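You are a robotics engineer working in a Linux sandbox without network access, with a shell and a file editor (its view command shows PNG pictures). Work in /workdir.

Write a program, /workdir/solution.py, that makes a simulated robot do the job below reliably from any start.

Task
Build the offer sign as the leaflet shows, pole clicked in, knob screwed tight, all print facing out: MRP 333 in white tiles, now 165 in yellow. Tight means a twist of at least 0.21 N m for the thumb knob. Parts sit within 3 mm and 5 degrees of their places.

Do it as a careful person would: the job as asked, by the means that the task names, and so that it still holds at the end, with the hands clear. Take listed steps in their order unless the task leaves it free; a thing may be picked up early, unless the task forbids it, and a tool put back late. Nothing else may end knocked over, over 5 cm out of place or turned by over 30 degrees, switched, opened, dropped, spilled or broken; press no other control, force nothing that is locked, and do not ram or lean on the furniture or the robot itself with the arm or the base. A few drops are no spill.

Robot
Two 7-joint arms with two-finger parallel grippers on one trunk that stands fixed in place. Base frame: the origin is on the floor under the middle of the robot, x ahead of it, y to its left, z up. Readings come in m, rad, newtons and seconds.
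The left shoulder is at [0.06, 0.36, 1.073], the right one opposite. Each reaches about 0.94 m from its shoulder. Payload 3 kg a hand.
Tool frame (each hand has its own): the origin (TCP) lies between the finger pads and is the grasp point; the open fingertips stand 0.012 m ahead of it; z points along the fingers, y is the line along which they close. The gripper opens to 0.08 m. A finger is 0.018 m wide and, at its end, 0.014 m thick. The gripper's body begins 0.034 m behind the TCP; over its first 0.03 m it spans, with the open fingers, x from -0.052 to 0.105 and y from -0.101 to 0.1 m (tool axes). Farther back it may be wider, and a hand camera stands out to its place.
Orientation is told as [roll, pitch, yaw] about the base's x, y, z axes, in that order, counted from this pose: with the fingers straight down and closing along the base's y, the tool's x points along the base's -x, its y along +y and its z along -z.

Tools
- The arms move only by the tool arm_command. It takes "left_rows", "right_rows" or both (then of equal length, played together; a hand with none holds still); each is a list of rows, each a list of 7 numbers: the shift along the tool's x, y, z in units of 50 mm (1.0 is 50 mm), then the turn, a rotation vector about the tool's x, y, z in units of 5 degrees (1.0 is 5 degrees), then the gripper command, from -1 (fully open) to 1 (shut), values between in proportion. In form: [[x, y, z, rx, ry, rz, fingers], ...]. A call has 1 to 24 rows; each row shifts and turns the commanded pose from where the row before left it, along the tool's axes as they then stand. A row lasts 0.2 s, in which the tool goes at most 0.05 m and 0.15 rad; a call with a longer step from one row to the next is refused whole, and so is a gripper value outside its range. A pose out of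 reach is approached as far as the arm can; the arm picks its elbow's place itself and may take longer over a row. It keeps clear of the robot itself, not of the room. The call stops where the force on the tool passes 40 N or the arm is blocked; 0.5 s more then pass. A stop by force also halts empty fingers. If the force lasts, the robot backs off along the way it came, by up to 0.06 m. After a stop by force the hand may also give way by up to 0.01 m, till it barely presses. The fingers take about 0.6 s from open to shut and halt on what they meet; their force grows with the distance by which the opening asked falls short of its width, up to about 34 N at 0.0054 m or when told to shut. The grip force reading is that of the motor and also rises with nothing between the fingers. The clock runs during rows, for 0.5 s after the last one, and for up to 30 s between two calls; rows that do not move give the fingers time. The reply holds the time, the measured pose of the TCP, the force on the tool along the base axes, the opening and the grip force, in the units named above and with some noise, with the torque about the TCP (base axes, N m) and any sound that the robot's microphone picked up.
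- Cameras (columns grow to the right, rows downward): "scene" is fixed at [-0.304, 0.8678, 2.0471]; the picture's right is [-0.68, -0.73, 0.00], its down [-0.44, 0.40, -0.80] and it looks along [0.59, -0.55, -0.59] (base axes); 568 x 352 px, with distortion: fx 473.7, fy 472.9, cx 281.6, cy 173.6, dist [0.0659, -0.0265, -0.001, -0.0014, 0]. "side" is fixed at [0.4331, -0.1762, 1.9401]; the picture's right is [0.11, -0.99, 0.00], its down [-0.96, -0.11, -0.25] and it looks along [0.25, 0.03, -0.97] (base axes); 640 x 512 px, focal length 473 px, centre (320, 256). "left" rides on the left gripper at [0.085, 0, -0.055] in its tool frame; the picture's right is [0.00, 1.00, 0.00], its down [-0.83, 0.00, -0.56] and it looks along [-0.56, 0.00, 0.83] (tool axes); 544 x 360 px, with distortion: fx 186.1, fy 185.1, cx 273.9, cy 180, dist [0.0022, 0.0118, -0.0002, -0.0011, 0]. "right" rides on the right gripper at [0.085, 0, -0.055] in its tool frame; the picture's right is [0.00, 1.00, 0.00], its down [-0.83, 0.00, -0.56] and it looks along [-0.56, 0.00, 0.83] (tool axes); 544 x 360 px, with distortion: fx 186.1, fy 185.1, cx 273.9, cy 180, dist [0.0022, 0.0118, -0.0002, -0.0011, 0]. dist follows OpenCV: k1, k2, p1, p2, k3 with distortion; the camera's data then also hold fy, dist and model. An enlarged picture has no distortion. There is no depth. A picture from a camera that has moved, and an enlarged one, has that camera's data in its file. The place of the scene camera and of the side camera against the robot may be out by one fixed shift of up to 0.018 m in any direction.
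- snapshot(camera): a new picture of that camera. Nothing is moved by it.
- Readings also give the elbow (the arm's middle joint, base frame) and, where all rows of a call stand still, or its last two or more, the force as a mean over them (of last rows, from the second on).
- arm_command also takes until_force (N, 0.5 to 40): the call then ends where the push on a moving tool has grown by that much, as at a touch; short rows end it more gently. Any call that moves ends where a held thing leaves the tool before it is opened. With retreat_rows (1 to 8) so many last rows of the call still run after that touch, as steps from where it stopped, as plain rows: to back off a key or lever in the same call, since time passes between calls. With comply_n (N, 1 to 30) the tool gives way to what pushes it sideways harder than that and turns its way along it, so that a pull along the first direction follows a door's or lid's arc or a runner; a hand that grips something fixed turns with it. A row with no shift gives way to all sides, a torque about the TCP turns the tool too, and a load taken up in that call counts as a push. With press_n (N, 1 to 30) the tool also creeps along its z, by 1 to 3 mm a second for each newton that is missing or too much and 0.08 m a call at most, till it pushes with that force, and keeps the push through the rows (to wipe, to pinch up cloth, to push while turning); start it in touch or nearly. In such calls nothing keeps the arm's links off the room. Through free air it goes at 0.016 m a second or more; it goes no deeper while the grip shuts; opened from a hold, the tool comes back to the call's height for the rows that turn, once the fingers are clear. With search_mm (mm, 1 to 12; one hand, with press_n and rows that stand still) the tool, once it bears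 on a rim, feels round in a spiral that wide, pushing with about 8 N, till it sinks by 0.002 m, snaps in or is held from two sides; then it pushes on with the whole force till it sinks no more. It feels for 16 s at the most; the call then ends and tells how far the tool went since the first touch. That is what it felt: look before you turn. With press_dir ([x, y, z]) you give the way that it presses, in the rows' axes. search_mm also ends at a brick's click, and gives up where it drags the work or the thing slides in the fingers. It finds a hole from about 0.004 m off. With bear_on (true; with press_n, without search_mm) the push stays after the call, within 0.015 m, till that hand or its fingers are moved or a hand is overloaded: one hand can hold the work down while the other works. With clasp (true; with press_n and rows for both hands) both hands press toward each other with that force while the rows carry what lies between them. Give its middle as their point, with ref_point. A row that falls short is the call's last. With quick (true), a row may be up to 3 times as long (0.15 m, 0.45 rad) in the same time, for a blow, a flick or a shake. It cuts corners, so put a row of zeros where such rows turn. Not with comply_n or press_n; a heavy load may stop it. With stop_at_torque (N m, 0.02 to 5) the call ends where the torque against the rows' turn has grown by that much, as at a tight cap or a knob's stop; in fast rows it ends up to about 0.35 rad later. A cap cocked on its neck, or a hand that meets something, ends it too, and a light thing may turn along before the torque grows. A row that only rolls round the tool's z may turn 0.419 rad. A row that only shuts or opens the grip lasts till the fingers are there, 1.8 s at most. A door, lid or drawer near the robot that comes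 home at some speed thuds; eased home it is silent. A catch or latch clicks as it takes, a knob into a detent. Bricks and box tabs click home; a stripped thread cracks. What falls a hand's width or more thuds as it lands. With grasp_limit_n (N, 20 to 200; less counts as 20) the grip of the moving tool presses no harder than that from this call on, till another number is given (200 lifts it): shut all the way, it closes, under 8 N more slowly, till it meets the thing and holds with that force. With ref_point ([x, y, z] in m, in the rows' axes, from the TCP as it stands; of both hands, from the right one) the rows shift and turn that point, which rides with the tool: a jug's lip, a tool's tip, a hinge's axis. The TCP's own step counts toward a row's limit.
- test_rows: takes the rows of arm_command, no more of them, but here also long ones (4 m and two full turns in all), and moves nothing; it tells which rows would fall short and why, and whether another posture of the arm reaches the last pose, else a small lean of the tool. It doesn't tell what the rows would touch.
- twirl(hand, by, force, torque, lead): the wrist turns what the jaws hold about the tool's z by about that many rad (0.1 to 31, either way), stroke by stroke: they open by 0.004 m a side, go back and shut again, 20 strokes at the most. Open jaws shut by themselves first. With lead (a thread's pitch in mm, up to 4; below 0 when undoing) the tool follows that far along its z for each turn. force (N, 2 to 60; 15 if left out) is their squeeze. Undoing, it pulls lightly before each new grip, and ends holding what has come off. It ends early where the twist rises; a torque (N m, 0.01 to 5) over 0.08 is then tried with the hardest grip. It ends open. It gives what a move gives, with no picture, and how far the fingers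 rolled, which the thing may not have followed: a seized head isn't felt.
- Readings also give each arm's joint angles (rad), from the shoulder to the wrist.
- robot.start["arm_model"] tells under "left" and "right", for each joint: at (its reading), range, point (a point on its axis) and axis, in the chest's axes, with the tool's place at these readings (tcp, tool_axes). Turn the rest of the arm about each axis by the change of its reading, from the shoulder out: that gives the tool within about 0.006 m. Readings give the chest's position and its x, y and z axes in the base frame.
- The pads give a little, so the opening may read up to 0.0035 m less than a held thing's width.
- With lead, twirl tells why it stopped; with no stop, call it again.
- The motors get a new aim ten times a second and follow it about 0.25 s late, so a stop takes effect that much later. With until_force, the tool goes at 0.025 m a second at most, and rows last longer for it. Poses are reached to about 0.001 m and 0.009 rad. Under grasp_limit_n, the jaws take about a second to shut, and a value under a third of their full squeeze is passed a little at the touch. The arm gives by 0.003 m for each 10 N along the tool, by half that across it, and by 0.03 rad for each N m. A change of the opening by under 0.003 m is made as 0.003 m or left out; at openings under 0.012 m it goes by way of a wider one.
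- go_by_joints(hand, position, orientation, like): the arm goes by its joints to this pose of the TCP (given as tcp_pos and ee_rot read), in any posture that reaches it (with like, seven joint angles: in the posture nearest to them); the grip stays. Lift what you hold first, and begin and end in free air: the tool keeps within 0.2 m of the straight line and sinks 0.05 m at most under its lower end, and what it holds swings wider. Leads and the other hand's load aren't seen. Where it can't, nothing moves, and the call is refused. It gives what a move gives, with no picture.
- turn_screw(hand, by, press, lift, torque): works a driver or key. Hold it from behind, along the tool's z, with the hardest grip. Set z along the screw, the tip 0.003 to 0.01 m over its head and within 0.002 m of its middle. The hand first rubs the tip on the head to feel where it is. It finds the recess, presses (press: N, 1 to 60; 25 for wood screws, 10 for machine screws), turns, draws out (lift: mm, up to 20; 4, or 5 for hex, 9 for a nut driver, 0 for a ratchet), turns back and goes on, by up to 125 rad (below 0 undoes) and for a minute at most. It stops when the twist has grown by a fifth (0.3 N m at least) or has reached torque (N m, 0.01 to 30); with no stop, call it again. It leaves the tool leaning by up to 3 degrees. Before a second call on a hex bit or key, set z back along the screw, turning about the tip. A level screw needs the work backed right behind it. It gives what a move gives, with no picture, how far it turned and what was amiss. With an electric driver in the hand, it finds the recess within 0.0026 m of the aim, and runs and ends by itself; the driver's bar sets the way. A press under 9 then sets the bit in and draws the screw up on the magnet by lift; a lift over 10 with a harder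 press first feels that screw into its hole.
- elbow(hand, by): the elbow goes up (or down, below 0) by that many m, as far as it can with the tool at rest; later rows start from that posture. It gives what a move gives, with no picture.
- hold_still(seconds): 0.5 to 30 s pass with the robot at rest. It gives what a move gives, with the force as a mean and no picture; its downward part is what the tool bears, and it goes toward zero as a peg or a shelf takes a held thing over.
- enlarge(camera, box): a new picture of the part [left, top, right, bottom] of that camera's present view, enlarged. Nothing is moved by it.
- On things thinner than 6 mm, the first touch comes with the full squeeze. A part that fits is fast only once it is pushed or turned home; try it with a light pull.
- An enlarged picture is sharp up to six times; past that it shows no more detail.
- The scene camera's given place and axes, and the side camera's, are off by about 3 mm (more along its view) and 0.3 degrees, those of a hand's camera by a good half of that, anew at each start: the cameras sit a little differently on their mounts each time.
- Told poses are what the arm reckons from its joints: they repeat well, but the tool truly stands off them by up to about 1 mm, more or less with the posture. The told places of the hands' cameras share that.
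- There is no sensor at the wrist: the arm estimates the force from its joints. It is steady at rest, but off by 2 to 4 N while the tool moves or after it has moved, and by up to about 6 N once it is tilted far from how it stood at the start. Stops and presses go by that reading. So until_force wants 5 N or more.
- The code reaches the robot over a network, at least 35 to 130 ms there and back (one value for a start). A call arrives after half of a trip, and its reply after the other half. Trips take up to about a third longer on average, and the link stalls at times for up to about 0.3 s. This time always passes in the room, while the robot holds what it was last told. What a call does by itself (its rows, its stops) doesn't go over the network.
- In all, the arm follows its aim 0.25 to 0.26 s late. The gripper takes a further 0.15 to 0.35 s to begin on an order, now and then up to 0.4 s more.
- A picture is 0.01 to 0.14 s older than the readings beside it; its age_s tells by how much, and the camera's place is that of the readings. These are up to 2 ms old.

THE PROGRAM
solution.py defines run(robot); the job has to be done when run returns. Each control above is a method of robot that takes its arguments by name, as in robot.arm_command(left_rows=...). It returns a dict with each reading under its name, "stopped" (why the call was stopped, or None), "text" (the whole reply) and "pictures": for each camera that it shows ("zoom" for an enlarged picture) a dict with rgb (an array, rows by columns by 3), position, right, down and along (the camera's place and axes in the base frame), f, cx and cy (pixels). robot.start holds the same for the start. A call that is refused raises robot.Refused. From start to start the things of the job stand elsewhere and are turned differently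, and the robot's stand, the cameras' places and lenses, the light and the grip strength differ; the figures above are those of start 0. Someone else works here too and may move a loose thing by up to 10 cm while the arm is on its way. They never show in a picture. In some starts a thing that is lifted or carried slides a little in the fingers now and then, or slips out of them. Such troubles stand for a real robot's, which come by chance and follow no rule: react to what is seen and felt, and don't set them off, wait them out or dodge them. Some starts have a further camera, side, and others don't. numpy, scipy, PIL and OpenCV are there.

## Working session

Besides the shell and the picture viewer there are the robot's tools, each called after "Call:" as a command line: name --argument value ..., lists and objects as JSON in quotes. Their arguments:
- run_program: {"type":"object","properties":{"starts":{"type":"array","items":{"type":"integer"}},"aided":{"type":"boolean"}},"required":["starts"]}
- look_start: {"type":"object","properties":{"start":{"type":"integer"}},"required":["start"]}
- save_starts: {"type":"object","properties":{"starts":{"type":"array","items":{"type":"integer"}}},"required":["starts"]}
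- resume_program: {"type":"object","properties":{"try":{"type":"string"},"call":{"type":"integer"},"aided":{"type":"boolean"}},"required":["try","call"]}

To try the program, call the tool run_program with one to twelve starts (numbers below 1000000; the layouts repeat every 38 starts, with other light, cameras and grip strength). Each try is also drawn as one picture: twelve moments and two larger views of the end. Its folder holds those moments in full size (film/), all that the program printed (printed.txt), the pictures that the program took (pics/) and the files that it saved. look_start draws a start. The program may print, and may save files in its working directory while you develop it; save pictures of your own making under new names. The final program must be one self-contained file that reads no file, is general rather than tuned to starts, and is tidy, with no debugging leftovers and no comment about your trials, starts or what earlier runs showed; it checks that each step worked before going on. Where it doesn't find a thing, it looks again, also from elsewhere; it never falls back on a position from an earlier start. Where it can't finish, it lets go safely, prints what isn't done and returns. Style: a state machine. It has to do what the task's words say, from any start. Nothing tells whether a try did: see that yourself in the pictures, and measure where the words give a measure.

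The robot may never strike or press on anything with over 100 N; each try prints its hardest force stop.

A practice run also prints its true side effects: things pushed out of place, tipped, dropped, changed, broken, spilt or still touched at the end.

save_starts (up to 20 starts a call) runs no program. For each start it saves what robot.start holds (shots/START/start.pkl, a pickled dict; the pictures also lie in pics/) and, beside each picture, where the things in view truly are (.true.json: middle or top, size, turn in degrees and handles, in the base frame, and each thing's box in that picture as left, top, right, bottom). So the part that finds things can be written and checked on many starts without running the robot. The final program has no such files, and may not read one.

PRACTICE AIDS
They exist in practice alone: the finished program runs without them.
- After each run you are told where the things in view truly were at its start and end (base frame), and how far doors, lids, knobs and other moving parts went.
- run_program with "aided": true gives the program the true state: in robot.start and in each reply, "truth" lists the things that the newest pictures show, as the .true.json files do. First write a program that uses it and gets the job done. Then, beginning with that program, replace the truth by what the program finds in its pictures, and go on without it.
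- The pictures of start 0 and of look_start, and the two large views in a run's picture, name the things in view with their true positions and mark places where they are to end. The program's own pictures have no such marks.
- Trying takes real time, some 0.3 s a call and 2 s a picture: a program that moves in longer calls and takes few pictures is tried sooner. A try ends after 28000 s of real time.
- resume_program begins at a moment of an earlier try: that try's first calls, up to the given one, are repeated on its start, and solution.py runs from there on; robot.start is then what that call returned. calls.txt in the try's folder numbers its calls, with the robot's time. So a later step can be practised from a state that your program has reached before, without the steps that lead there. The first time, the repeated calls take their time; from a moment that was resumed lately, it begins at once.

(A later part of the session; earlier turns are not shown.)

```bash
cd /workdir; cat > tab.py <<'E'
import json,glob,pickle,os
def truth(s):
    T={}
    for f in glob.glob(f'shots/{s}/pics/*.true.json'):
        for t in json.load(open(f))['things']:
            T[(t['name'],tuple(t.get('centre',t.get('top',[0]))))]=t
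    return list(T.values())
if __name__=='__main__':
  for s in range(38):
    if not os.path.exists(f'shots/{s}'): continue
    d=pickle.load(open(f'shots/{s}/start.pkl','rb'))
    T=truth(s)
    print('START',s,len(d['pictures']),d['chest position'][2],end=' ')
    o=[];o2=[]
    for t in sorted(T,key=lambda t:(('tile' in t['name']),t['name'][:5] if 'tile' in t['name'] else t['name'],t.get('centre',[0,0])[1])):
        if 'size' not in t: o2.append(str(t)); continue
        if 'tile' in t['name'] and 'holder' not in t['name']: o.append(t['name'][0]+t['name'].split()[2][:3]+'%.3f,%.3f,%d'%(*t['centre'][:2],t['yaw']))
        else: o2.append('%s %.3f,%.3f,%.3f y%d'%(t['name'].split()[-1],*t['centre'],t['yaw'])+(str(t['size']) if 'holder' in t['name'] else ''))
    print('; '.join(o2))
    print('      ',' '.join(o))
E
python3 tab.py
```

```text
START 0 4 1.073 plate 0.695,-0.305,0.906 y-90; disc 0.715,-0.415,0.929 y-90; foot 0.785,-0.107,0.900 y-101; frame 0.814,-0.353,0.944 y-90; pole 0.850,-0.493,0.974 y-90; knob 0.657,-0.395,0.888 y-45
       wthr0.702,0.071,-90 wtwo0.702,0.128,-90 wthr0.702,0.185,-90 weig0.702,0.242,-90 wthr0.702,0.299,-90 ysix0.758,0.071,-90 yeig0.758,0.128,-90 yone0.758,0.185,-90 ysev0.758,0.242,-90 yfiv0.758,0.299,-90
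START 1 4 1.0729 plate 0.644,-0.234,0.906 y-93; disc 0.659,-0.344,0.929 y-93; foot 0.759,-0.046,0.900 y-91; frame 0.761,-0.287,0.944 y-93; pole 0.790,-0.429,0.974 y-93; knob 0.913,-0.400,0.888 y-25
       wthr0.652,0.121,-90 wtwo0.652,0.178,-90 wthr0.652,0.235,-90 weig0.652,0.292,-90 wthr0.652,0.349,-90 ysix0.708,0.121,-90 yeig0.708,0.178,-90 yone0.708,0.235,-90 ysev0.708,0.292,-90 yfiv0.708,0.349,-90
START 2 4 1.0732 plate 0.695,-0.155,0.906 y-90; disc 0.715,-0.265,0.929 y-90; foot 0.764,0.040,0.900 y-75; frame 0.814,-0.203,0.944 y-90; pole 0.850,-0.343,0.974 y-90; knob 0.882,-0.422,0.888 y46; holder 0.730,0.335,0.887 y-90[0.29, 0.1, 0.023]
       wthr0.702,0.221,-90 wtwo0.702,0.278,-90 wthr0.702,0.335,-90 weig0.702,0.392,-90 wthr0.702,0.449,-90 ysix0.758,0.221,-90 yone0.758,0.335,-90 ysev0.758,0.392,-90 yfiv0.758,0.449,-90
START 3 4 1.073 plate 0.695,-0.205,0.906 y-90; disc 0.715,-0.315,0.929 y-90; foot 0.776,-0.020,0.900 y-86; frame 0.814,-0.253,0.944 y-90; pole 0.850,-0.393,0.974 y-90; knob 0.696,-0.474,0.888 y-43
       wthr0.702,0.171,-90 wtwo0.702,0.228,-90 wthr0.702,0.285,-90 weig0.702,0.342,-90 wthr0.702,0.399,-90 ysix0.758,0.171,-90 yeig0.758,0.228,-90 yone0.758,0.285,-90 ysev0.758,0.342,-90 yfiv0.758,0.399,-90
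START 4 4 1.0729 plate 0.648,-0.171,0.906 y-90; disc 0.669,-0.281,0.929 y-90; foot 0.746,0.040,0.900 y-94; frame 0.767,-0.218,0.944 y-90; pole 0.804,-0.358,0.974 y-90; knob 0.911,-0.294,0.888 y-79; holder 0.680,0.335,0.887 y-90[0.29, 0.1, 0.023]
       wthr0.652,0.221,-90 wtwo0.652,0.278,-90 wthr0.652,0.335,-90 weig0.652,0.392,-90 wthr0.652,0.449,-90 ysix0.708,0.221,-90 yone0.708,0.335,-90 ysev0.708,0.392,-90 yfiv0.708,0.449,-90
START 5 4 1.0729 plate 0.648,-0.231,0.906 y-97; disc 0.654,-0.343,0.929 y-97; foot 0.740,-0.008,0.900 y-90; frame 0.763,-0.296,0.944 y85; holder 0.713,-0.310,0.895 y-97[0.27, 0.2, 0.038]; pole 0.778,-0.437,0.974 y-97; {'name': 'sponge', 'centre': [0.885, -0.21, 0.892], 'corners': [[0.921, -0.25, 0.879], [0.908, -0.162, 0.879], [0.849, -0.17, 0.893], [0.862, -0.259, 0.905]], 'top_z': 0.908, 'box': [103, 243, 150, 267]}; knob 0.681,-0.221,0.896 y79
       wthr0.652,0.171,-90 wtwo0.652,0.228,-90 wthr0.652,0.285,-90 weig0.652,0.342,-90 wthr0.652,0.399,-90 ysix0.708,0.171,-90 yone0.708,0.285,-90 yfiv0.708,0.399,-90
START 6 4 1.0732 plate 0.645,-0.105,0.906 y-90; disc 0.665,-0.215,0.929 y-90; foot 0.709,0.092,0.900 y-103; frame 0.764,-0.153,0.944 y-90; pole 0.800,-0.293,0.974 y-90; knob 0.905,-0.200,0.888 y-132
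       wthr0.652,0.271,-90 wtwo0.652,0.328,-90 wthr0.652,0.385,-90 weig0.652,0.442,-90 wthr0.652,0.499,-90 ysix0.708,0.271,-90 yeig0.708,0.328,-90 yone0.708,0.385,-90 ysev0.708,0.442,-90 yfiv0.708,0.499,-90
START 7 4 1.0731 plate 0.595,-0.155,0.906 y-90; disc 0.615,-0.265,0.929 y-90; foot 0.683,0.031,0.900 y-83; frame 0.714,-0.203,0.944 y-90; pole 0.750,-0.343,0.974 y-90; knob 0.555,-0.335,0.888 y99
       wthr0.602,0.221,-90 wtwo0.602,0.278,-90 wthr0.602,0.335,-90 weig0.602,0.392,-90 wthr0.602,0.449,-90 ysix0.658,0.221,-90 yeig0.658,0.278,-90 yone0.658,0.335,-90 ysev0.658,0.392,-90 yfiv0.658,0.449,-90
START 8 4 1.0731 plate 0.595,-0.205,0.906 y-90; disc 0.615,-0.315,0.929 y-90; foot 0.677,0.000,0.900 y-94; frame 0.714,-0.253,0.944 y-90; holder 0.670,-0.275,0.895 y-90[0.27, 0.2, 0.038]; pole 0.750,-0.393,0.974 y-90; knob 0.750,-0.457,0.888 y-138
       wthr0.602,0.171,-90 wtwo0.602,0.228,-90 wthr0.602,0.285,-90 weig0.602,0.342,-90 wthr0.602,0.399,-90 ysix0.658,0.171,-90 yeig0.658,0.228,-90 yone0.658,0.285,-90 yfiv0.658,0.399,-90
START 9 4 1.073 plate 0.651,-0.314,0.906 y-92; disc 0.667,-0.425,0.929 y-92; foot 0.772,-0.116,0.900 y-83; frame 0.768,-0.366,0.944 y-92; pole 0.800,-0.507,0.974 y-92; knob 0.692,-0.506,0.896 y-36
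       wthr0.652,0.071,-90 wtwo0.652,0.128,-90 wthr0.652,0.185,-90 weig0.652,0.242,-90 wthr0.652,0.299,-90 ysix0.708,0.071,-90 yeig0.708,0.128,-90 yone0.708,0.185,-90 ysev0.708,0.242,-90 yfiv0.708,0.299,-90
START 10 4 1.0729 plate 0.595,-0.105,0.906 y-90; disc 0.615,-0.215,0.929 y-90; foot 0.656,0.087,0.900 y-97; frame 0.679,-0.352,0.942 y90; pole 0.750,-0.293,0.974 y-90; knob 0.536,-0.096,0.888 y-142
       wthr0.602,0.271,-90 wtwo0.602,0.328,-90 wthr0.602,0.385,-90 weig0.602,0.442,-90 wthr0.602,0.499,-90 ysix0.658,0.271,-90 yeig0.658,0.328,-90 yone0.658,0.385,-90 ysev0.658,0.442,-90 yfiv0.658,0.499,-90
START 11 4 1.0731 plate 0.645,-0.305,0.906 y-90; disc 0.665,-0.415,0.929 y-90; foot 0.717,-0.109,0.900 y-95; frame 0.849,-0.421,0.943 y2; pole 0.800,-0.493,0.974 y-90; knob 0.644,-0.580,0.888 y-152; holder 0.680,0.185,0.887 y-90[0.29, 0.1, 0.023]
       wthr0.652,0.071,-90 wtwo0.652,0.128,-90 wthr0.652,0.185,-90 weig0.652,0.242,-90 wthr0.652,0.299,-90 ysix0.708,0.071,-90 yone0.708,0.185,-90 ysev0.708,0.242,-90 yfiv0.708,0.299,-90
START 12 4 1.073 plate 0.702,-0.143,0.906 y-93; disc 0.716,-0.254,0.929 y-93; foot 0.786,0.039,0.900 y-91; frame 0.818,-0.197,0.944 y-93; holder 0.773,-0.217,0.895 y-93[0.27, 0.2, 0.038]; pole 0.847,-0.339,0.974 y-93; knob 0.873,-0.422,0.888 y12
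       wthr0.702,0.221,-90 wtwo0.702,0.278,-90 wthr0.702,0.335,-90 weig0.702,0.392,-90 wthr0.702,0.449,-90 ysix0.758,0.221,-90 yone0.758,0.335,-90 ysev0.758,0.392,-90 yfiv0.758,0.449,-90
START 13 4 1.073 plate 0.695,-0.255,0.906 y-90; disc 0.715,-0.365,0.929 y-90; foot 0.781,-0.060,0.900 y-108; frame 0.814,-0.303,0.944 y-90; pole 0.850,-0.443,0.974 y-90; knob 0.783,-0.503,0.888 y57
       wthr0.702,0.121,-90 wtwo0.702,0.178,-90 wthr0.702,0.235,-90 weig0.702,0.292,-90 wthr0.702,0.349,-90 ysix0.758,0.121,-90 yeig0.758,0.178,-90 yone0.758,0.235,-90 ysev0.758,0.292,-90 yfiv0.758,0.349,-90
START 14 4 1.073 plate 0.598,-0.118,0.906 y-90; disc 0.618,-0.228,0.929 y-90; foot 0.674,0.090,0.900 y-72; frame 0.717,-0.166,0.944 y-90; holder 0.673,-0.188,0.895 y-90[0.27, 0.2, 0.038]; pole 0.753,-0.306,0.974 y-90; {'name': 'sponge', 'centre': [0.835, -0.11, 0.892], 'corners': [[0.871, -0.15, 0.879], [0.858, -0.062, 0.879], [0.799, -0.07, 0.893], [0.812, -0.159, 0.905]], 'top_z': 0.908, 'box': [87, 212, 137, 238]}; knob 0.656,-0.381,0.888 y84
       wthr0.602,0.271,-90 wtwo0.602,0.328,-90 wthr0.602,0.385,-90 weig0.602,0.442,-90 wthr0.602,0.499,-90 ysix0.658,0.271,-90 yone0.658,0.385,-90 yfiv0.658,0.499,-90
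START 15 4 1.0731 plate 0.595,-0.155,0.906 y-90; disc 0.615,-0.265,0.929 y-90; foot 0.666,0.040,0.900 y-76; frame 0.714,-0.203,0.944 y-90; holder 0.670,-0.225,0.895 y-90[0.27, 0.2, 0.038]; pole 0.750,-0.343,0.974 y-90; knob 0.828,-0.251,0.888 y-159
       wthr0.602,0.221,-90 wtwo0.602,0.278,-90 wthr0.602,0.335,-90 weig0.602,0.392,-90 wthr0.602,0.449,-90 ysix0.658,0.221,-90 yone0.658,0.335,-90 ysev0.658,0.392,-90 yfiv0.658,0.449,-90
START 16 4 1.073 plate 0.695,-0.305,0.906 y-90; disc 0.715,-0.415,0.929 y-90; foot 0.766,-0.120,0.900 y-87; frame 0.814,-0.353,0.944 y-90; pole 0.850,-0.493,0.974 y-90; knob 0.925,-0.459,0.888 y-80
       wthr0.702,0.071,-90 wtwo0.702,0.128,-90 wthr0.702,0.185,-90 weig0.702,0.242,-90 wthr0.702,0.299,-90 ysix0.758,0.071,-90 yeig0.758,0.128,-90 yone0.758,0.185,-90 ysev0.758,0.242,-90 yfiv0.758,0.299,-90
START 17 4 1.0731 plate 0.595,-0.155,0.906 y-90; disc 0.615,-0.265,0.929 y-90; foot 0.717,0.038,0.900 y-79; frame 0.714,-0.203,0.944 y-90; holder 0.670,-0.225,0.895 y-90[0.27, 0.2, 0.038]; pole 0.750,-0.343,0.974 y-90; {'name': 'sponge', 'centre': [0.835, -0.16, 0.892], 'corners': [[0.871, -0.2, 0.879], [0.858, -0.112, 0.879], [0.799, -0.12, 0.893], [0.812, -0.209, 0.905]], 'top_z': 0.908, 'box': [81, 231, 130, 256]}; knob 0.656,-0.407,0.888 y107
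       wthr0.602,0.221,-90 wtwo0.602,0.278,-90 wthr0.602,0.335,-90 weig0.602,0.392,-90 wthr0.602,0.449,-90 ysix0.658,0.221,-90 yone0.658,0.335,-90 yfiv0.658,0.449,-90
START 18 4 1.0728 plate 0.585,-0.139,0.906 y-89; disc 0.607,-0.249,0.929 y-89; foot 0.669,0.091,0.900 y-97; frame 0.837,0.072,0.936 y103; holder 0.661,-0.207,0.895 y-89[0.27, 0.2, 0.038]; pole 0.744,-0.324,0.974 y-89; knob 0.712,-0.265,0.896 y-2
       wthr0.602,0.271,-90 wtwo0.602,0.328,-90 wthr0.602,0.385,-90 weig0.602,0.442,-90 wthr0.602,0.499,-90 ysix0.658,0.271,-90 yeig0.658,0.328,-90 yone0.658,0.385,-90 yfiv0.658,0.499,-90
START 19 4 1.0729 plate 0.695,-0.155,0.906 y-90; disc 0.715,-0.265,0.929 y-90; foot 0.768,0.033,0.900 y-92; frame 0.814,-0.203,0.944 y-90; holder 0.770,-0.225,0.895 y-90[0.27, 0.2, 0.038]; pole 0.850,-0.343,0.974 y-90; knob 0.960,-0.359,0.888 y-66
       wthr0.702,0.221,-90 wtwo0.702,0.278,-90 wthr0.702,0.335,-90 weig0.702,0.392,-90 wthr0.702,0.449,-90 ysix0.758,0.221,-90 yeig0.758,0.278,-90 yone0.758,0.335,-90 yfiv0.758,0.449,-90
START 20 4 1.073 plate 0.702,-0.275,0.906 y-93; disc 0.715,-0.386,0.929 y-93; foot 0.773,-0.054,0.900 y-100; frame 0.806,-0.328,0.944 y96; pole 0.845,-0.471,0.974 y-93; knob 0.976,-0.440,0.888 y-22; holder 0.730,0.235,0.887 y-90[0.29, 0.1, 0.023]
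       wthr0.702,0.121,-90 wtwo0.702,0.178,-90 wthr0.702,0.235,-90 weig0.702,0.292,-90 wthr0.702,0.349,-90 ysix0.758,0.121,-90 yone0.758,0.235,-90 ysev0.758,0.292,-90 yfiv0.758,0.349,-90
START 21 4 1.073 plate 0.545,-0.255,0.906 y-90; disc 0.565,-0.365,0.929 y-90; card 0.866,0.339,1.214 y-90; foot 0.670,-0.077,0.900 y-89; frame 0.664,-0.303,0.944 y-90; holder 0.620,-0.325,0.895 y-90[0.27, 0.2, 0.038]; pole 0.700,-0.443,0.974 y-90; knob 0.806,-0.387,0.888 y-6
       wthr0.552,0.121,-90 wthr0.552,0.235,-90 weig0.552,0.292,-90 wthr0.552,0.349,-90 ysix0.608,0.121,-90 yone0.608,0.235,-90 ysev0.608,0.292,-90 yfiv0.608,0.349,-90
START 22 4 1.073 plate 0.595,-0.155,0.906 y-90; disc 0.615,-0.265,0.929 y-90; foot 0.709,0.022,0.900 y-91; frame 0.714,-0.203,0.944 y-90; pole 0.750,-0.343,0.974 y-90; knob 0.607,-0.415,0.888 y-152
       wthr0.602,0.221,-90 wtwo0.602,0.278,-90 wthr0.602,0.335,-90 weig0.602,0.392,-90 wthr0.602,0.449,-90 ysix0.658,0.221,-90 yeig0.658,0.278,-90 yone0.658,0.335,-90 ysev0.658,0.392,-90 yfiv0.658,0.449,-90
START 23 4 1.0729 plate 0.695,-0.205,0.906 y-90; disc 0.715,-0.315,0.929 y-90; foot 0.772,-0.016,0.900 y-89; frame 0.814,-0.253,0.944 y-90; pole 0.850,-0.393,0.974 y-90; knob 0.646,-0.487,0.888 y-23
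       wthr0.702,0.171,-90 wtwo0.702,0.228,-90 wthr0.702,0.285,-90 weig0.702,0.342,-90 wthr0.702,0.399,-90 ysix0.758,0.171,-90 yeig0.758,0.228,-90 yone0.758,0.285,-90 ysev0.758,0.342,-90 yfiv0.758,0.399,-90
START 24 4 1.0729 plate 0.548,-0.168,0.906 y-90; disc 0.568,-0.278,0.929 y-90; foot 0.605,0.036,0.900 y-102; frame 0.667,-0.215,0.944 y-90; pole 0.704,-0.355,0.974 y-90; knob 0.834,-0.252,0.888 y-178
       wthr0.552,0.221,-90 wtwo0.552,0.278,-90 wthr0.552,0.335,-90 weig0.552,0.392,-90 wthr0.552,0.449,-90 ysix0.608,0.221,-90 yeig0.608,0.278,-90 yone0.608,0.335,-90 ysev0.608,0.392,-90 yfiv0.608,0.449,-90
START 25 4 1.0731 plate 0.651,-0.181,0.906 y-94; disc 0.663,-0.292,0.929 y-94; foot 0.716,0.002,0.900 y-89; frame 0.766,-0.237,0.944 y-94; holder 0.721,-0.256,0.895 y-94[0.27, 0.2, 0.038]; pole 0.793,-0.379,0.974 y-94; knob 0.771,-0.442,0.888 y40
       wthr0.652,0.171,-90 wtwo0.652,0.228,-90 wthr0.652,0.285,-90 weig0.652,0.342,-90 wthr0.652,0.399,-90 ysix0.708,0.171,-90 yone0.708,0.285,-90 ysev0.708,0.342,-90 yfiv0.708,0.399,-90
START 26 4 1.073 plate 0.645,-0.255,0.906 y-90; disc 0.665,-0.365,0.929 y-90; foot 0.761,-0.075,0.900 y-89; frame 0.764,-0.303,0.944 y-90; pole 0.800,-0.443,0.974 y-90; knob 0.641,-0.508,0.888 y-118
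       wthr0.652,0.121,-90 wtwo0.652,0.178,-90 wthr0.652,0.235,-90 weig0.652,0.292,-90 wthr0.652,0.349,-90 ysix0.708,0.121,-90 yeig0.708,0.178,-90 yone0.708,0.235,-90 ysev0.708,0.292,-90 yfiv0.708,0.349,-90
START 27 4 1.0729 plate 0.549,-0.287,0.906 y-91; disc 0.567,-0.397,0.929 y-91; foot 0.633,-0.062,0.900 y-91; frame 0.667,-0.337,0.944 y-91; pole 0.701,-0.477,0.974 y-91; knob 0.829,-0.372,0.888 y-119
       wthr0.552,0.121,-90 wtwo0.552,0.178,-90 wthr0.552,0.235,-90 weig0.552,0.292,-90 wthr0.552,0.349,-90 ysix0.608,0.121,-90 yeig0.608,0.178,-90 yone0.608,0.235,-90 ysev0.608,0.292,-90 yfiv0.608,0.349,-90
START 28 4 1.073 plate 0.691,-0.197,0.906 y-90; disc 0.712,-0.307,0.929 y-90; foot 0.754,-0.007,0.900 y-85; frame 0.810,-0.245,0.944 y-90; pole 0.847,-0.384,0.974 y-90; knob 0.806,-0.485,0.888 y-56
       wthr0.702,0.171,-90 wtwo0.702,0.228,-90 wthr0.702,0.285,-90 weig0.702,0.342,-90 wthr0.702,0.399,-90 ysix0.758,0.171,-90 yeig0.758,0.228,-90 yone0.758,0.285,-90 ysev0.758,0.342,-90 yfiv0.758,0.399,-90
START 29 4 1.0729 plate 0.695,-0.255,0.906 y-90; disc 0.715,-0.365,0.929 y-90; foot 0.757,-0.066,0.900 y-91; frame 0.814,-0.303,0.944 y-90; pole 0.850,-0.443,0.974 y-90; knob 0.784,-0.593,0.888 y-92
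       wthr0.702,0.121,-90 wtwo0.702,0.178,-90 wthr0.702,0.235,-90 weig0.702,0.292,-90 wthr0.702,0.349,-90 ysix0.758,0.121,-90 yeig0.758,0.178,-90 yone0.758,0.235,-90 ysev0.758,0.292,-90 yfiv0.758,0.349,-90
START 30 4 1.0729 plate 0.595,-0.105,0.906 y-90; disc 0.615,-0.215,0.929 y-90; foot 0.660,0.086,0.900 y-76; frame 0.714,-0.153,0.944 y-90; pole 0.750,-0.293,0.974 y-90; knob 0.638,-0.305,0.896 y15
       wthr0.602,0.271,-90 wtwo0.602,0.328,-90 wthr0.602,0.385,-90 weig0.602,0.442,-90 wthr0.602,0.499,-90 ysix0.658,0.271,-90 yeig0.658,0.328,-90 yone0.658,0.385,-90 ysev0.658,0.442,-90 yfiv0.658,0.499,-90
START 31 4 1.073 plate 0.650,-0.183,0.906 y-93; disc 0.663,-0.294,0.929 y-93; foot 0.723,0.038,0.900 y-82; frame 0.766,-0.238,0.944 y-93; pole 0.793,-0.380,0.974 y-93; knob 0.730,-0.447,0.888 y-176; holder 0.680,0.335,0.887 y-90[0.29, 0.1, 0.023]
       wthr0.652,0.221,-90 wtwo0.652,0.278,-90 wthr0.652,0.335,-90 weig0.652,0.392,-90 wthr0.652,0.449,-90 ysix0.708,0.221,-90 yone0.708,0.335,-90 ysev0.708,0.392,-90 yfiv0.708,0.449,-90
START 32 4 1.0729 plate 0.695,-0.155,0.906 y-90; disc 0.715,-0.265,0.929 y-90; foot 0.755,0.046,0.900 y-94; frame 0.814,-0.203,0.944 y-90; holder 0.770,-0.225,0.895 y-90[0.27, 0.2, 0.038]; pole 0.850,-0.343,0.974 y-90; knob 0.643,-0.287,0.888 y-50
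       wthr0.702,0.221,-90 wtwo0.702,0.278,-90 wthr0.702,0.335,-90 weig0.702,0.392,-90 wthr0.702,0.449,-90 ysix0.758,0.221,-90 yone0.758,0.335,-90 ysev0.758,0.392,-90 yfiv0.758,0.449,-90
START 33 4 1.0727 plate 0.695,-0.105,0.906 y-90; disc 0.715,-0.215,0.929 y-90; card 1.016,-0.305,1.215 y-90; foot 0.807,0.075,0.900 y-92; frame 0.814,-0.153,0.944 y-90; holder 0.770,-0.175,0.895 y-90[0.27, 0.2, 0.038]; pole 0.850,-0.293,0.974 y-90; knob 0.696,-0.384,0.888 y174
       wthr0.702,0.271,-90 wtwo0.702,0.328,-90 wthr0.702,0.385,-90 weig0.702,0.442,-90 wthr0.702,0.499,-90 ysix0.758,0.271,-90 yone0.758,0.385,-90 yfiv0.758,0.499,-90
START 34 4 1.0729 plate 0.542,-0.218,0.906 y-90; disc 0.562,-0.328,0.929 y-90; foot 0.640,0.000,0.900 y-90; frame 0.649,-0.232,0.944 y90; pole 0.696,-0.407,0.974 y-90; knob 0.503,0.030,0.888 y65
       wthr0.552,0.171,-90 wtwo0.552,0.228,-90 wthr0.552,0.285,-90 weig0.552,0.342,-90 wthr0.552,0.399,-90 ysix0.608,0.171,-90 yeig0.608,0.228,-90 yone0.608,0.285,-90 ysev0.608,0.342,-90 yfiv0.608,0.399,-90
START 35 4 1.0731 plate 0.651,-0.315,0.906 y-92; disc 0.668,-0.426,0.929 y-92; foot 0.773,-0.111,0.900 y-84; frame 0.769,-0.367,0.944 y-92; pole 0.800,-0.508,0.974 y-92; knob 0.613,-0.176,0.888 y68
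       wthr0.652,0.071,-90 wtwo0.652,0.128,-90 wthr0.652,0.185,-90 weig0.652,0.242,-90 wthr0.652,0.299,-90 ysix0.708,0.071,-90 yeig0.708,0.128,-90 yone0.708,0.185,-90 ysev0.708,0.242,-90 yfiv0.708,0.299,-90
START 36 4 1.0731 plate 0.555,-0.229,0.906 y-91; disc 0.574,-0.339,0.929 y-91; foot 0.644,-0.052,0.900 y-89; frame 0.674,-0.278,0.944 y-91; pole 0.709,-0.418,0.974 y-91; knob 0.665,-0.493,0.888 y-148
       wthr0.552,0.121,-90 wtwo0.552,0.178,-90 wthr0.552,0.235,-90 weig0.552,0.292,-90 wthr0.552,0.349,-90 ysix0.608,0.121,-90 yeig0.608,0.178,-90 yone0.608,0.235,-90 ysev0.608,0.292,-90 yfiv0.608,0.349,-90
START 37 4 1.0728 plate 0.545,-0.255,0.906 y-90; disc 0.565,-0.365,0.929 y-90; leaflet 0.780,0.292,1.009 y-78; card 0.866,0.339,1.214 y-90; foot 0.606,-0.075,0.900 y-87; frame 0.664,-0.303,0.944 y-90; holder 0.620,-0.325,0.895 y-90[0.27, 0.2, 0.038]; pole 0.700,-0.443,0.974 y-90; knob 0.522,-0.523,0.888 y-163
       wthr0.552,0.121,-90 wthr0.552,0.235,-90 wthr0.552,0.349,-90 ysix0.608,0.121,-90 yone0.608,0.235,-90 ysev0.608,0.292,-90 yfiv0.608,0.349,-90
```

```bash
cd /workdir; cat > solution.py <<'E'
import numpy as np
from PIL import Image
def run(robot):
    def z(cam,box,name):
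        r=robot.enlarge(camera=cam,box=box)
        p=r['pictures']['zoom']
        print(name,p['rgb'].shape,{k:v for k,v in p.items() if k!='rgb'})
        Image.fromarray(p['rgb']).save(name+'.png')
    z('side',[10,50,260,250],'leaf')
    z('side',[10,55,135,155],'leaf1')
    z('side',[120,55,245,155],'leaf2')
    z('side',[30,115,155,215],'leaf3')
    z('side',[130,115,255,215],'leaf4')
    z('side',[345,170,505,300],'parts')
    z('side',[245,170,365,270],'foot')
    z('side',[100,180,240,270],'tiles')
    r=robot.snapshot(camera='side')
    print(r['text'])
E
```

```text
(no output)
```

Call:
run_program --starts '[0]'

```text
start 0: the program ran to its end; ended at 3 s after 9 calls; force stops 0; side effects: none; picture: runs/004_start0/film.png
truly, at the start (base frame, m): sign foot middle [0.785, -0.107, 0.9], turned -101.0 degrees; sign frame middle [0.814, -0.353, 0.944], turned -90.0 degrees; name plate middle [0.695, -0.305, 0.906], turned -90.0 degrees; offer disc middle [0.715, -0.415, 0.929], turned -90.0 degrees; white number three tile middle [0.702, 0.299, 0.905], turned -90.0 degrees; white number three tile middle [0.702, 0.185, 0.905], turned -90.0 degrees; white number three tile middle [0.702, 0.071, 0.905], turned -90.0 degrees; yellow number one tile middle [0.758, 0.185, 0.914], turned -90.0 degrees; yellow number six tile middle [0.758, 0.071, 0.914], turned -90.0 degrees; yellow number five tile middle [0.758, 0.299, 0.914], turned -90.0 degrees; sign pole middle [0.85, -0.493, 0.974], turned -90.0 degrees; thumb knob middle [0.657, -0.395, 0.888], turned -45.0 degrees; white number eight tile middle [0.702, 0.242, 0.905], turned -90.0 degrees; white number two tile middle [0.702, 0.128, 0.905], turned -90.0 degrees; yellow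 number seven tile middle [0.758, 0.242, 0.914], turned -90.0 degrees; yellow number eight tile middle [0.758, 0.128, 0.914], turned -90.0 degrees
truly, at the end (base frame, m): sign foot middle [0.785, -0.107, 0.9], turned -101.0 degrees; sign frame middle [0.814, -0.353, 0.944], turned -90.0 degrees; name plate middle [0.695, -0.305, 0.906], turned -90.0 degrees; offer disc middle [0.715, -0.415, 0.929], turned -90.0 degrees; white number three tile middle [0.702, 0.299, 0.905], turned -90.0 degrees; white number three tile middle [0.702, 0.185, 0.905], turned -90.0 degrees; white number three tile middle [0.702, 0.071, 0.905], turned -90.0 degrees; yellow number one tile middle [0.758, 0.185, 0.914], turned -90.0 degrees; yellow number six tile middle [0.758, 0.071, 0.914], turned -90.0 degrees; yellow number five tile middle [0.758, 0.299, 0.914], turned -90.0 degrees; sign pole middle [0.85, -0.493, 0.974], turned -90.0 degrees; thumb knob middle [0.657, -0.395, 0.888], turned -45.0 degrees; white number eight tile middle [0.702, 0.242, 0.905], turned -90.0 degrees; white number two tile middle [0.702, 0.128, 0.905], turned -90.0 degrees; yellow number seven tile middle [0.758, 0.242, 0.914], turned -90.0 degrees; yellow number eight tile middle [0.758, 0.128, 0.914], turned -90.0 degrees
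leaf (512, 640, 3) {'position': array([ 0.4331, -0.1762,  1.9401]), 'right': array([ 0.1086, -0.9941,  0.    ]), 'down': array([-0.9629, -0.1052, -0.2487]), 'along': array([ 0.2472,  0.027 , -0.9686]), 'f': 1211.9, 'cx': 793.6, 'cy': 527.4, 'age_s': 0.102}
leaf1 (512, 640, 3) {'position': array([ 0.4331, -0.1762,  1.9401]), 'right': array([ 0.1086, -0.9941,  0.    ]), 'down': array([-0.9629, -0.1052, -0.2487]), 'along': array([ 0.2472,  0.027 , -0.9686]), 'f': 2423.7, 'cx': 1587.2, 'cy': 1029.1, 'age_s': 0.126}
leaf2 (512, 640, 3) {'position': array([ 0.4331, -0.1762,  1.9401]), 'right': array([ 0.1086, -0.9941,  0.    ]), 'down': array([-0.9629, -0.1052, -0.2487]), 'along': array([ 0.2472,  0.027 , -0.9686]), 'f': 2423.7, 'cx': 1024.0, 'cy': 1029.1, 'age_s': 0.127}
leaf3 (512, 640, 3) {'position': array([ 0.4331, -0.1762,  1.9401]), 'right': array([ 0.1086, -0.9941,  0.    ]), 'down': array([-0.9629, -0.1052, -0.2487]), 'along': array([ 0.2472,  0.027 , -0.9686]), 'f': 2423.7, 'cx': 1484.8, 'cy': 721.9, 'age_s': 0.129}
leaf4 (512, 640, 3) {'position': array([ 0.4331, -0.1762,  1.9401]), 'right': array([ 0.1086, -0.9941,  0.    ]), 'down': array([-0.9629, -0.1052, -0.2487]), 'along': array([ 0.2472,  0.027 , -0.9686]), 'f': 2423.7, 'cx': 972.8, 'cy': 721.9, 'age_s': 0.13}
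parts (512, 640, 3) {'position': array([ 0.4331, -0.1762,  1.9401]), 'right': array([ 0.1086, -0.9941,  0.    ]), 'down': array([-0.9629, -0.1052, -0.2487]), 'along': array([ 0.2472,  0.027 , -0.9686]), 'f': 1864.4, 'cx': -93.5, 'cy': 338.7, 'age_s': 0.111}
foot (512, 640, 3) {'position': array([ 0.4331, -0.1762,  1.9401]), 'right': array([ 0.1086, -0.9941,  0.    ]), 'down': array([-0.9629, -0.1052, -0.2487]), 'along': array([ 0.2472,  0.027 , -0.9686]), 'f': 2423.7, 'cx': 396.8, 'cy': 440.3, 'age_s': 0.122}
tiles (512, 640, 3) {'position': array([ 0.4331, -0.1762,  1.9401]), 'right': array([ 0.1086, -0.9941,  0.    ]), 'down': array([-0.9629, -0.1052, -0.2487]), 'along': array([ 0.2472,  0.027 , -0.9686]), 'f': 2164.0, 'cx': 1005.7, 'cy': 397.7, 'age_s': 0.11}
taken
```

```bash
cd /workdir; ls -R runs/004_start0; cat runs/004_start0/calls.txt
```

```text
runs/004_start0:
calls.txt
film
film.png
foot.png
leaf.png
leaf1.png
leaf2.png
leaf3.png
leaf4.png
parts.png
pics
printed.txt
solution.py
tiles.png

runs/004_start0/film:
00_0s.png
01_0s.png
02_0s.png
03_0s.png
04_0s.png
05_0s.png
06_3s.png
07_3s.png
08_3s.png
09_3s.png
10_3s.png
11_3s.png

runs/004_start0/pics:
000_left.json
000_left.png
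000_right.json
000_right.png
000_scene.json
000_scene.png
000_side.json
000_side.png
001_zoom.json
001_zoom.png
002_zoom.json
002_zoom.png
003_zoom.json
003_zoom.png
004_zoom.json
004_zoom.png
005_zoom.json
005_zoom.png
006_zoom.json
006_zoom.png
007_zoom.json
007_zoom.png
008_zoom.json
008_zoom.png
009_side.json
009_side.png
1 0.1 s enlarge
2 0.4 s enlarge
3 0.7 s enlarge
4 1.0 s enlarge
5 1.3 s enlarge
6 1.6 s enlarge
7 1.9 s enlarge
8 2.2 s enlarge
9 2.5 s snapshot
```

View /workdir/runs/004_start0/leaf.png

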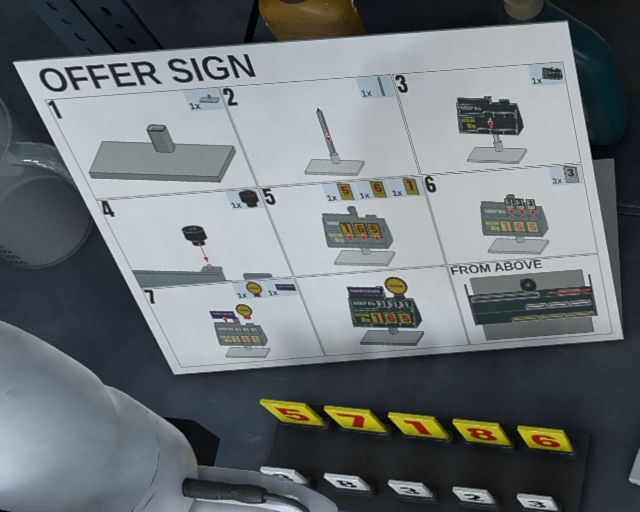

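View /workdir/runs/004_start0/parts.png

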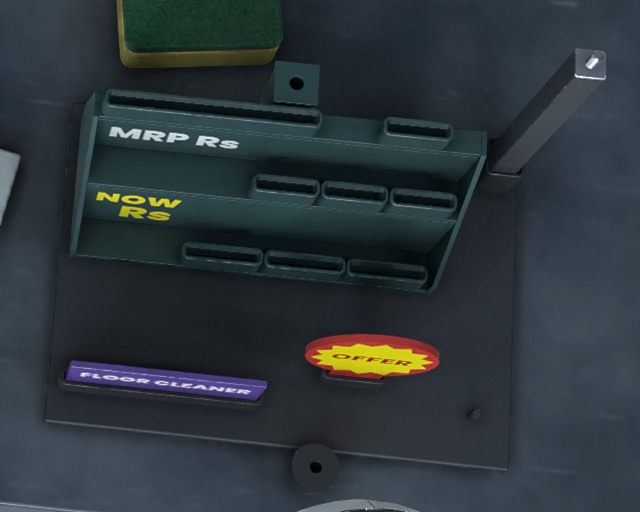

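View /workdir/runs/004_start0/foot.png

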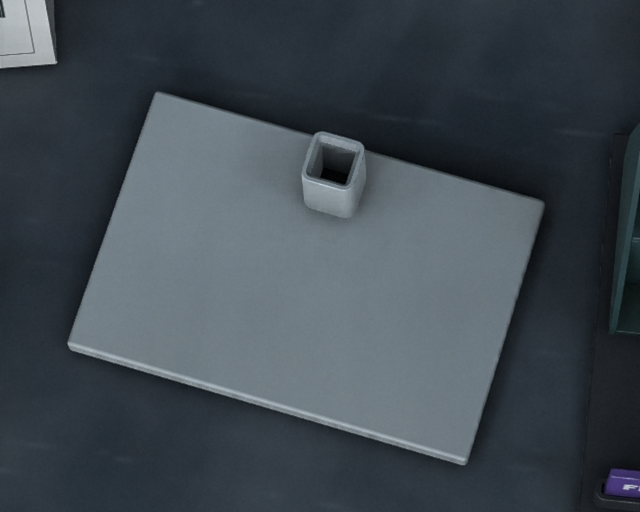

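View /workdir/runs/004_start0/tiles.png

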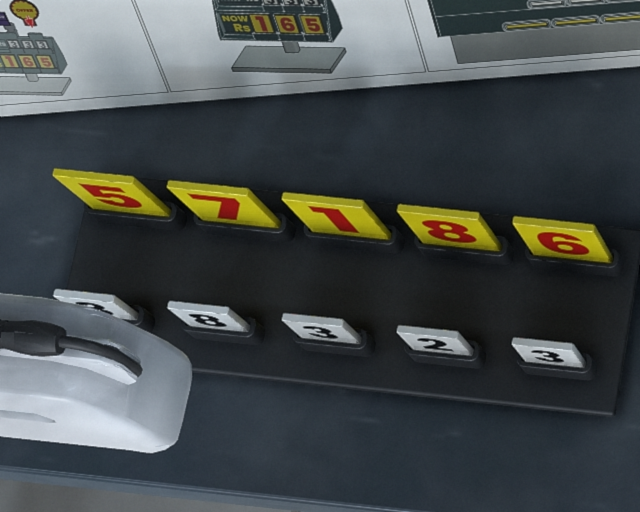

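View /workdir/runs/004_start0/film.png

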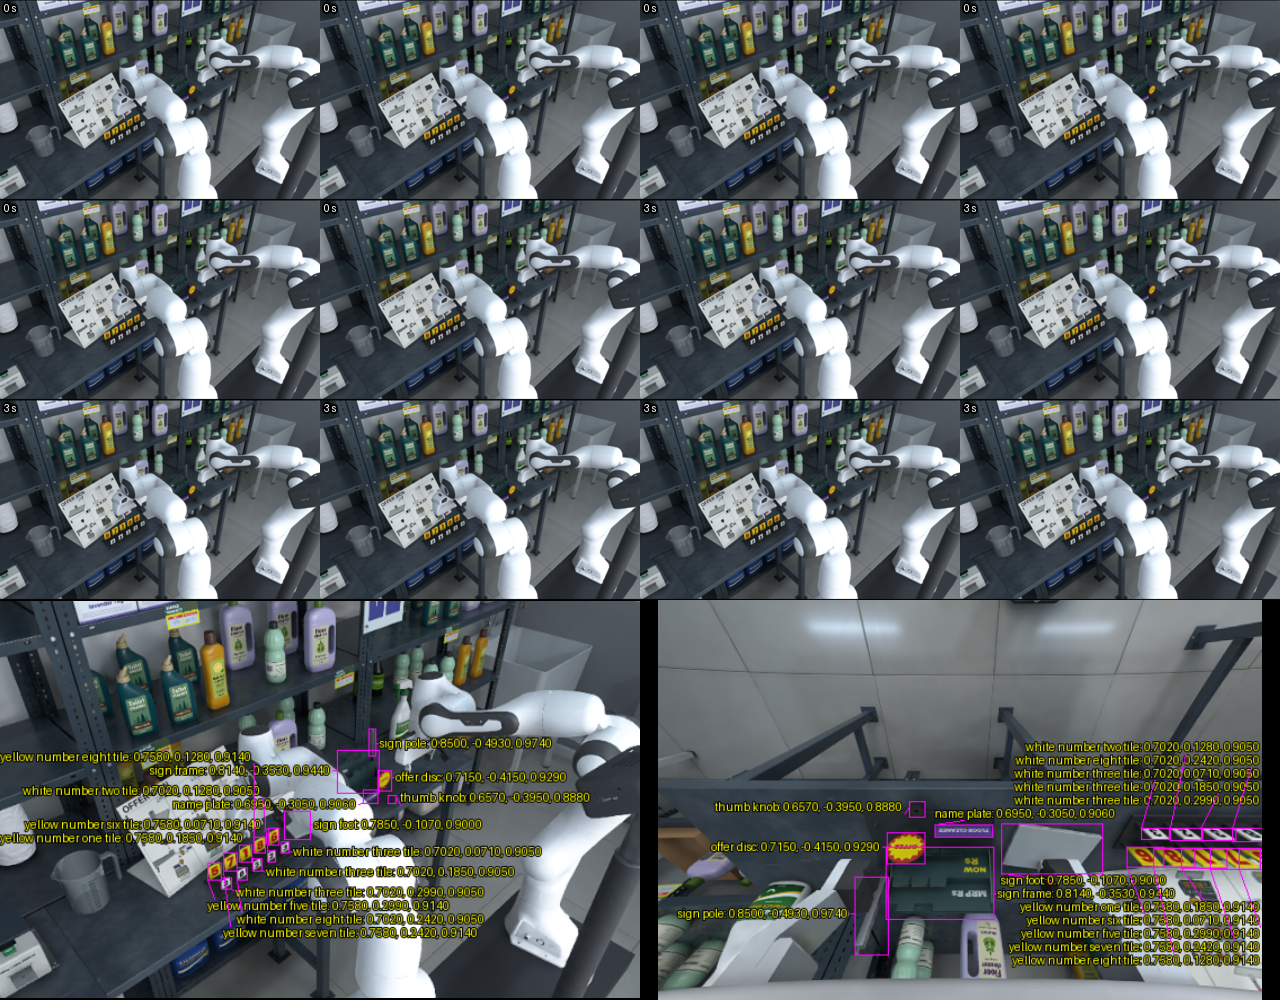

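View /workdir/runs/004_start0/leaf1.png

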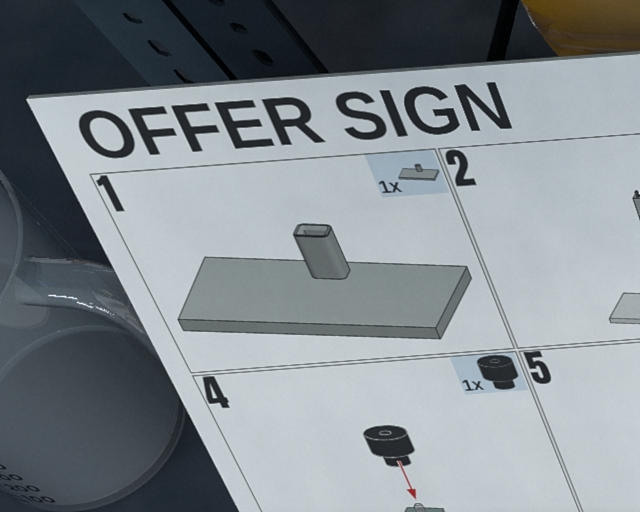

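View /workdir/runs/004_start0/leaf2.png

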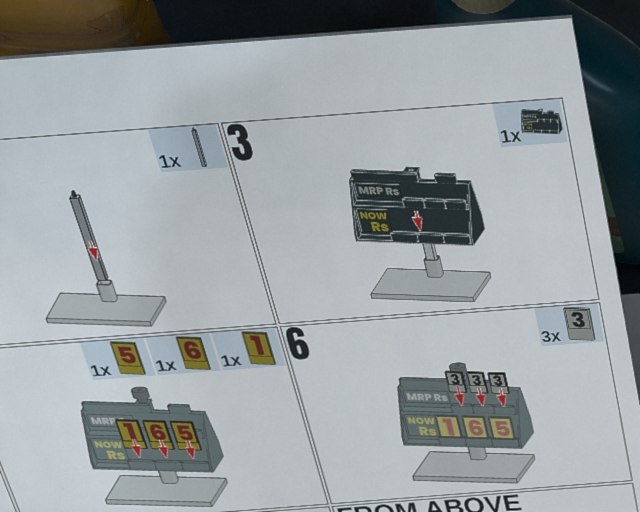

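View /workdir/runs/004_start0/leaf4.png

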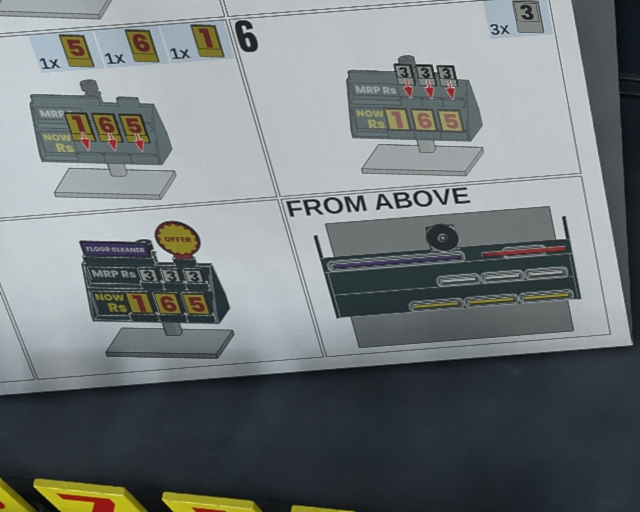

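```bash
cd /workdir; mkdir -p v; cat > mont.py <<'E'
import sys,pickle,numpy as np
from PIL import Image,ImageDraw
def mont(ims,cols,out,labels=None,size=None):
    ims=[Image.fromarray(i) if isinstance(i,np.ndarray) else (Image.open(i).convert('RGB') if isinstance(i,str) else i) for i in ims]
    if size: ims=[i.resize((int(i.width*size),int(i.height*size)),Image.LANCZOS) for i in ims]
    w=max(i.width for i in ims);h=max(i.height for i in ims)
    rows=(len(ims)+cols-1)//cols
    M=Image.new('RGB',(w*cols,h*rows))
    for k,i in enumerate(ims):
        M.paste(i,(k%cols*w,k//cols*h))
        if labels: ImageDraw.Draw(M).text((k%cols*w+3,k//cols*h+3),str(labels[k]),fill=(255,255,0))
    M.save(out)
if __name__=='__main__':
    import os
    out=sys.argv[1];cols=int(sys.argv[2]);size=float(sys.argv[3])
    mont(sys.argv[4:],cols,out,[os.path.basename(a) for a in sys.argv[4:]],size)
E
python3 -c "
from mont import *
S=[5,10,11,18,20,34]
mont([pickle.load(open(f'shots/{s}/start.pkl','rb'))['pictures']['side']['rgb'] for s in S],3,'v/a.png',S)
mont([pickle.load(open(f'shots/{s}/start.pkl','rb'))['pictures']['right']['rgb'] for s in S],3,'v/b.png',S)
"
```

```text
(no output)
```

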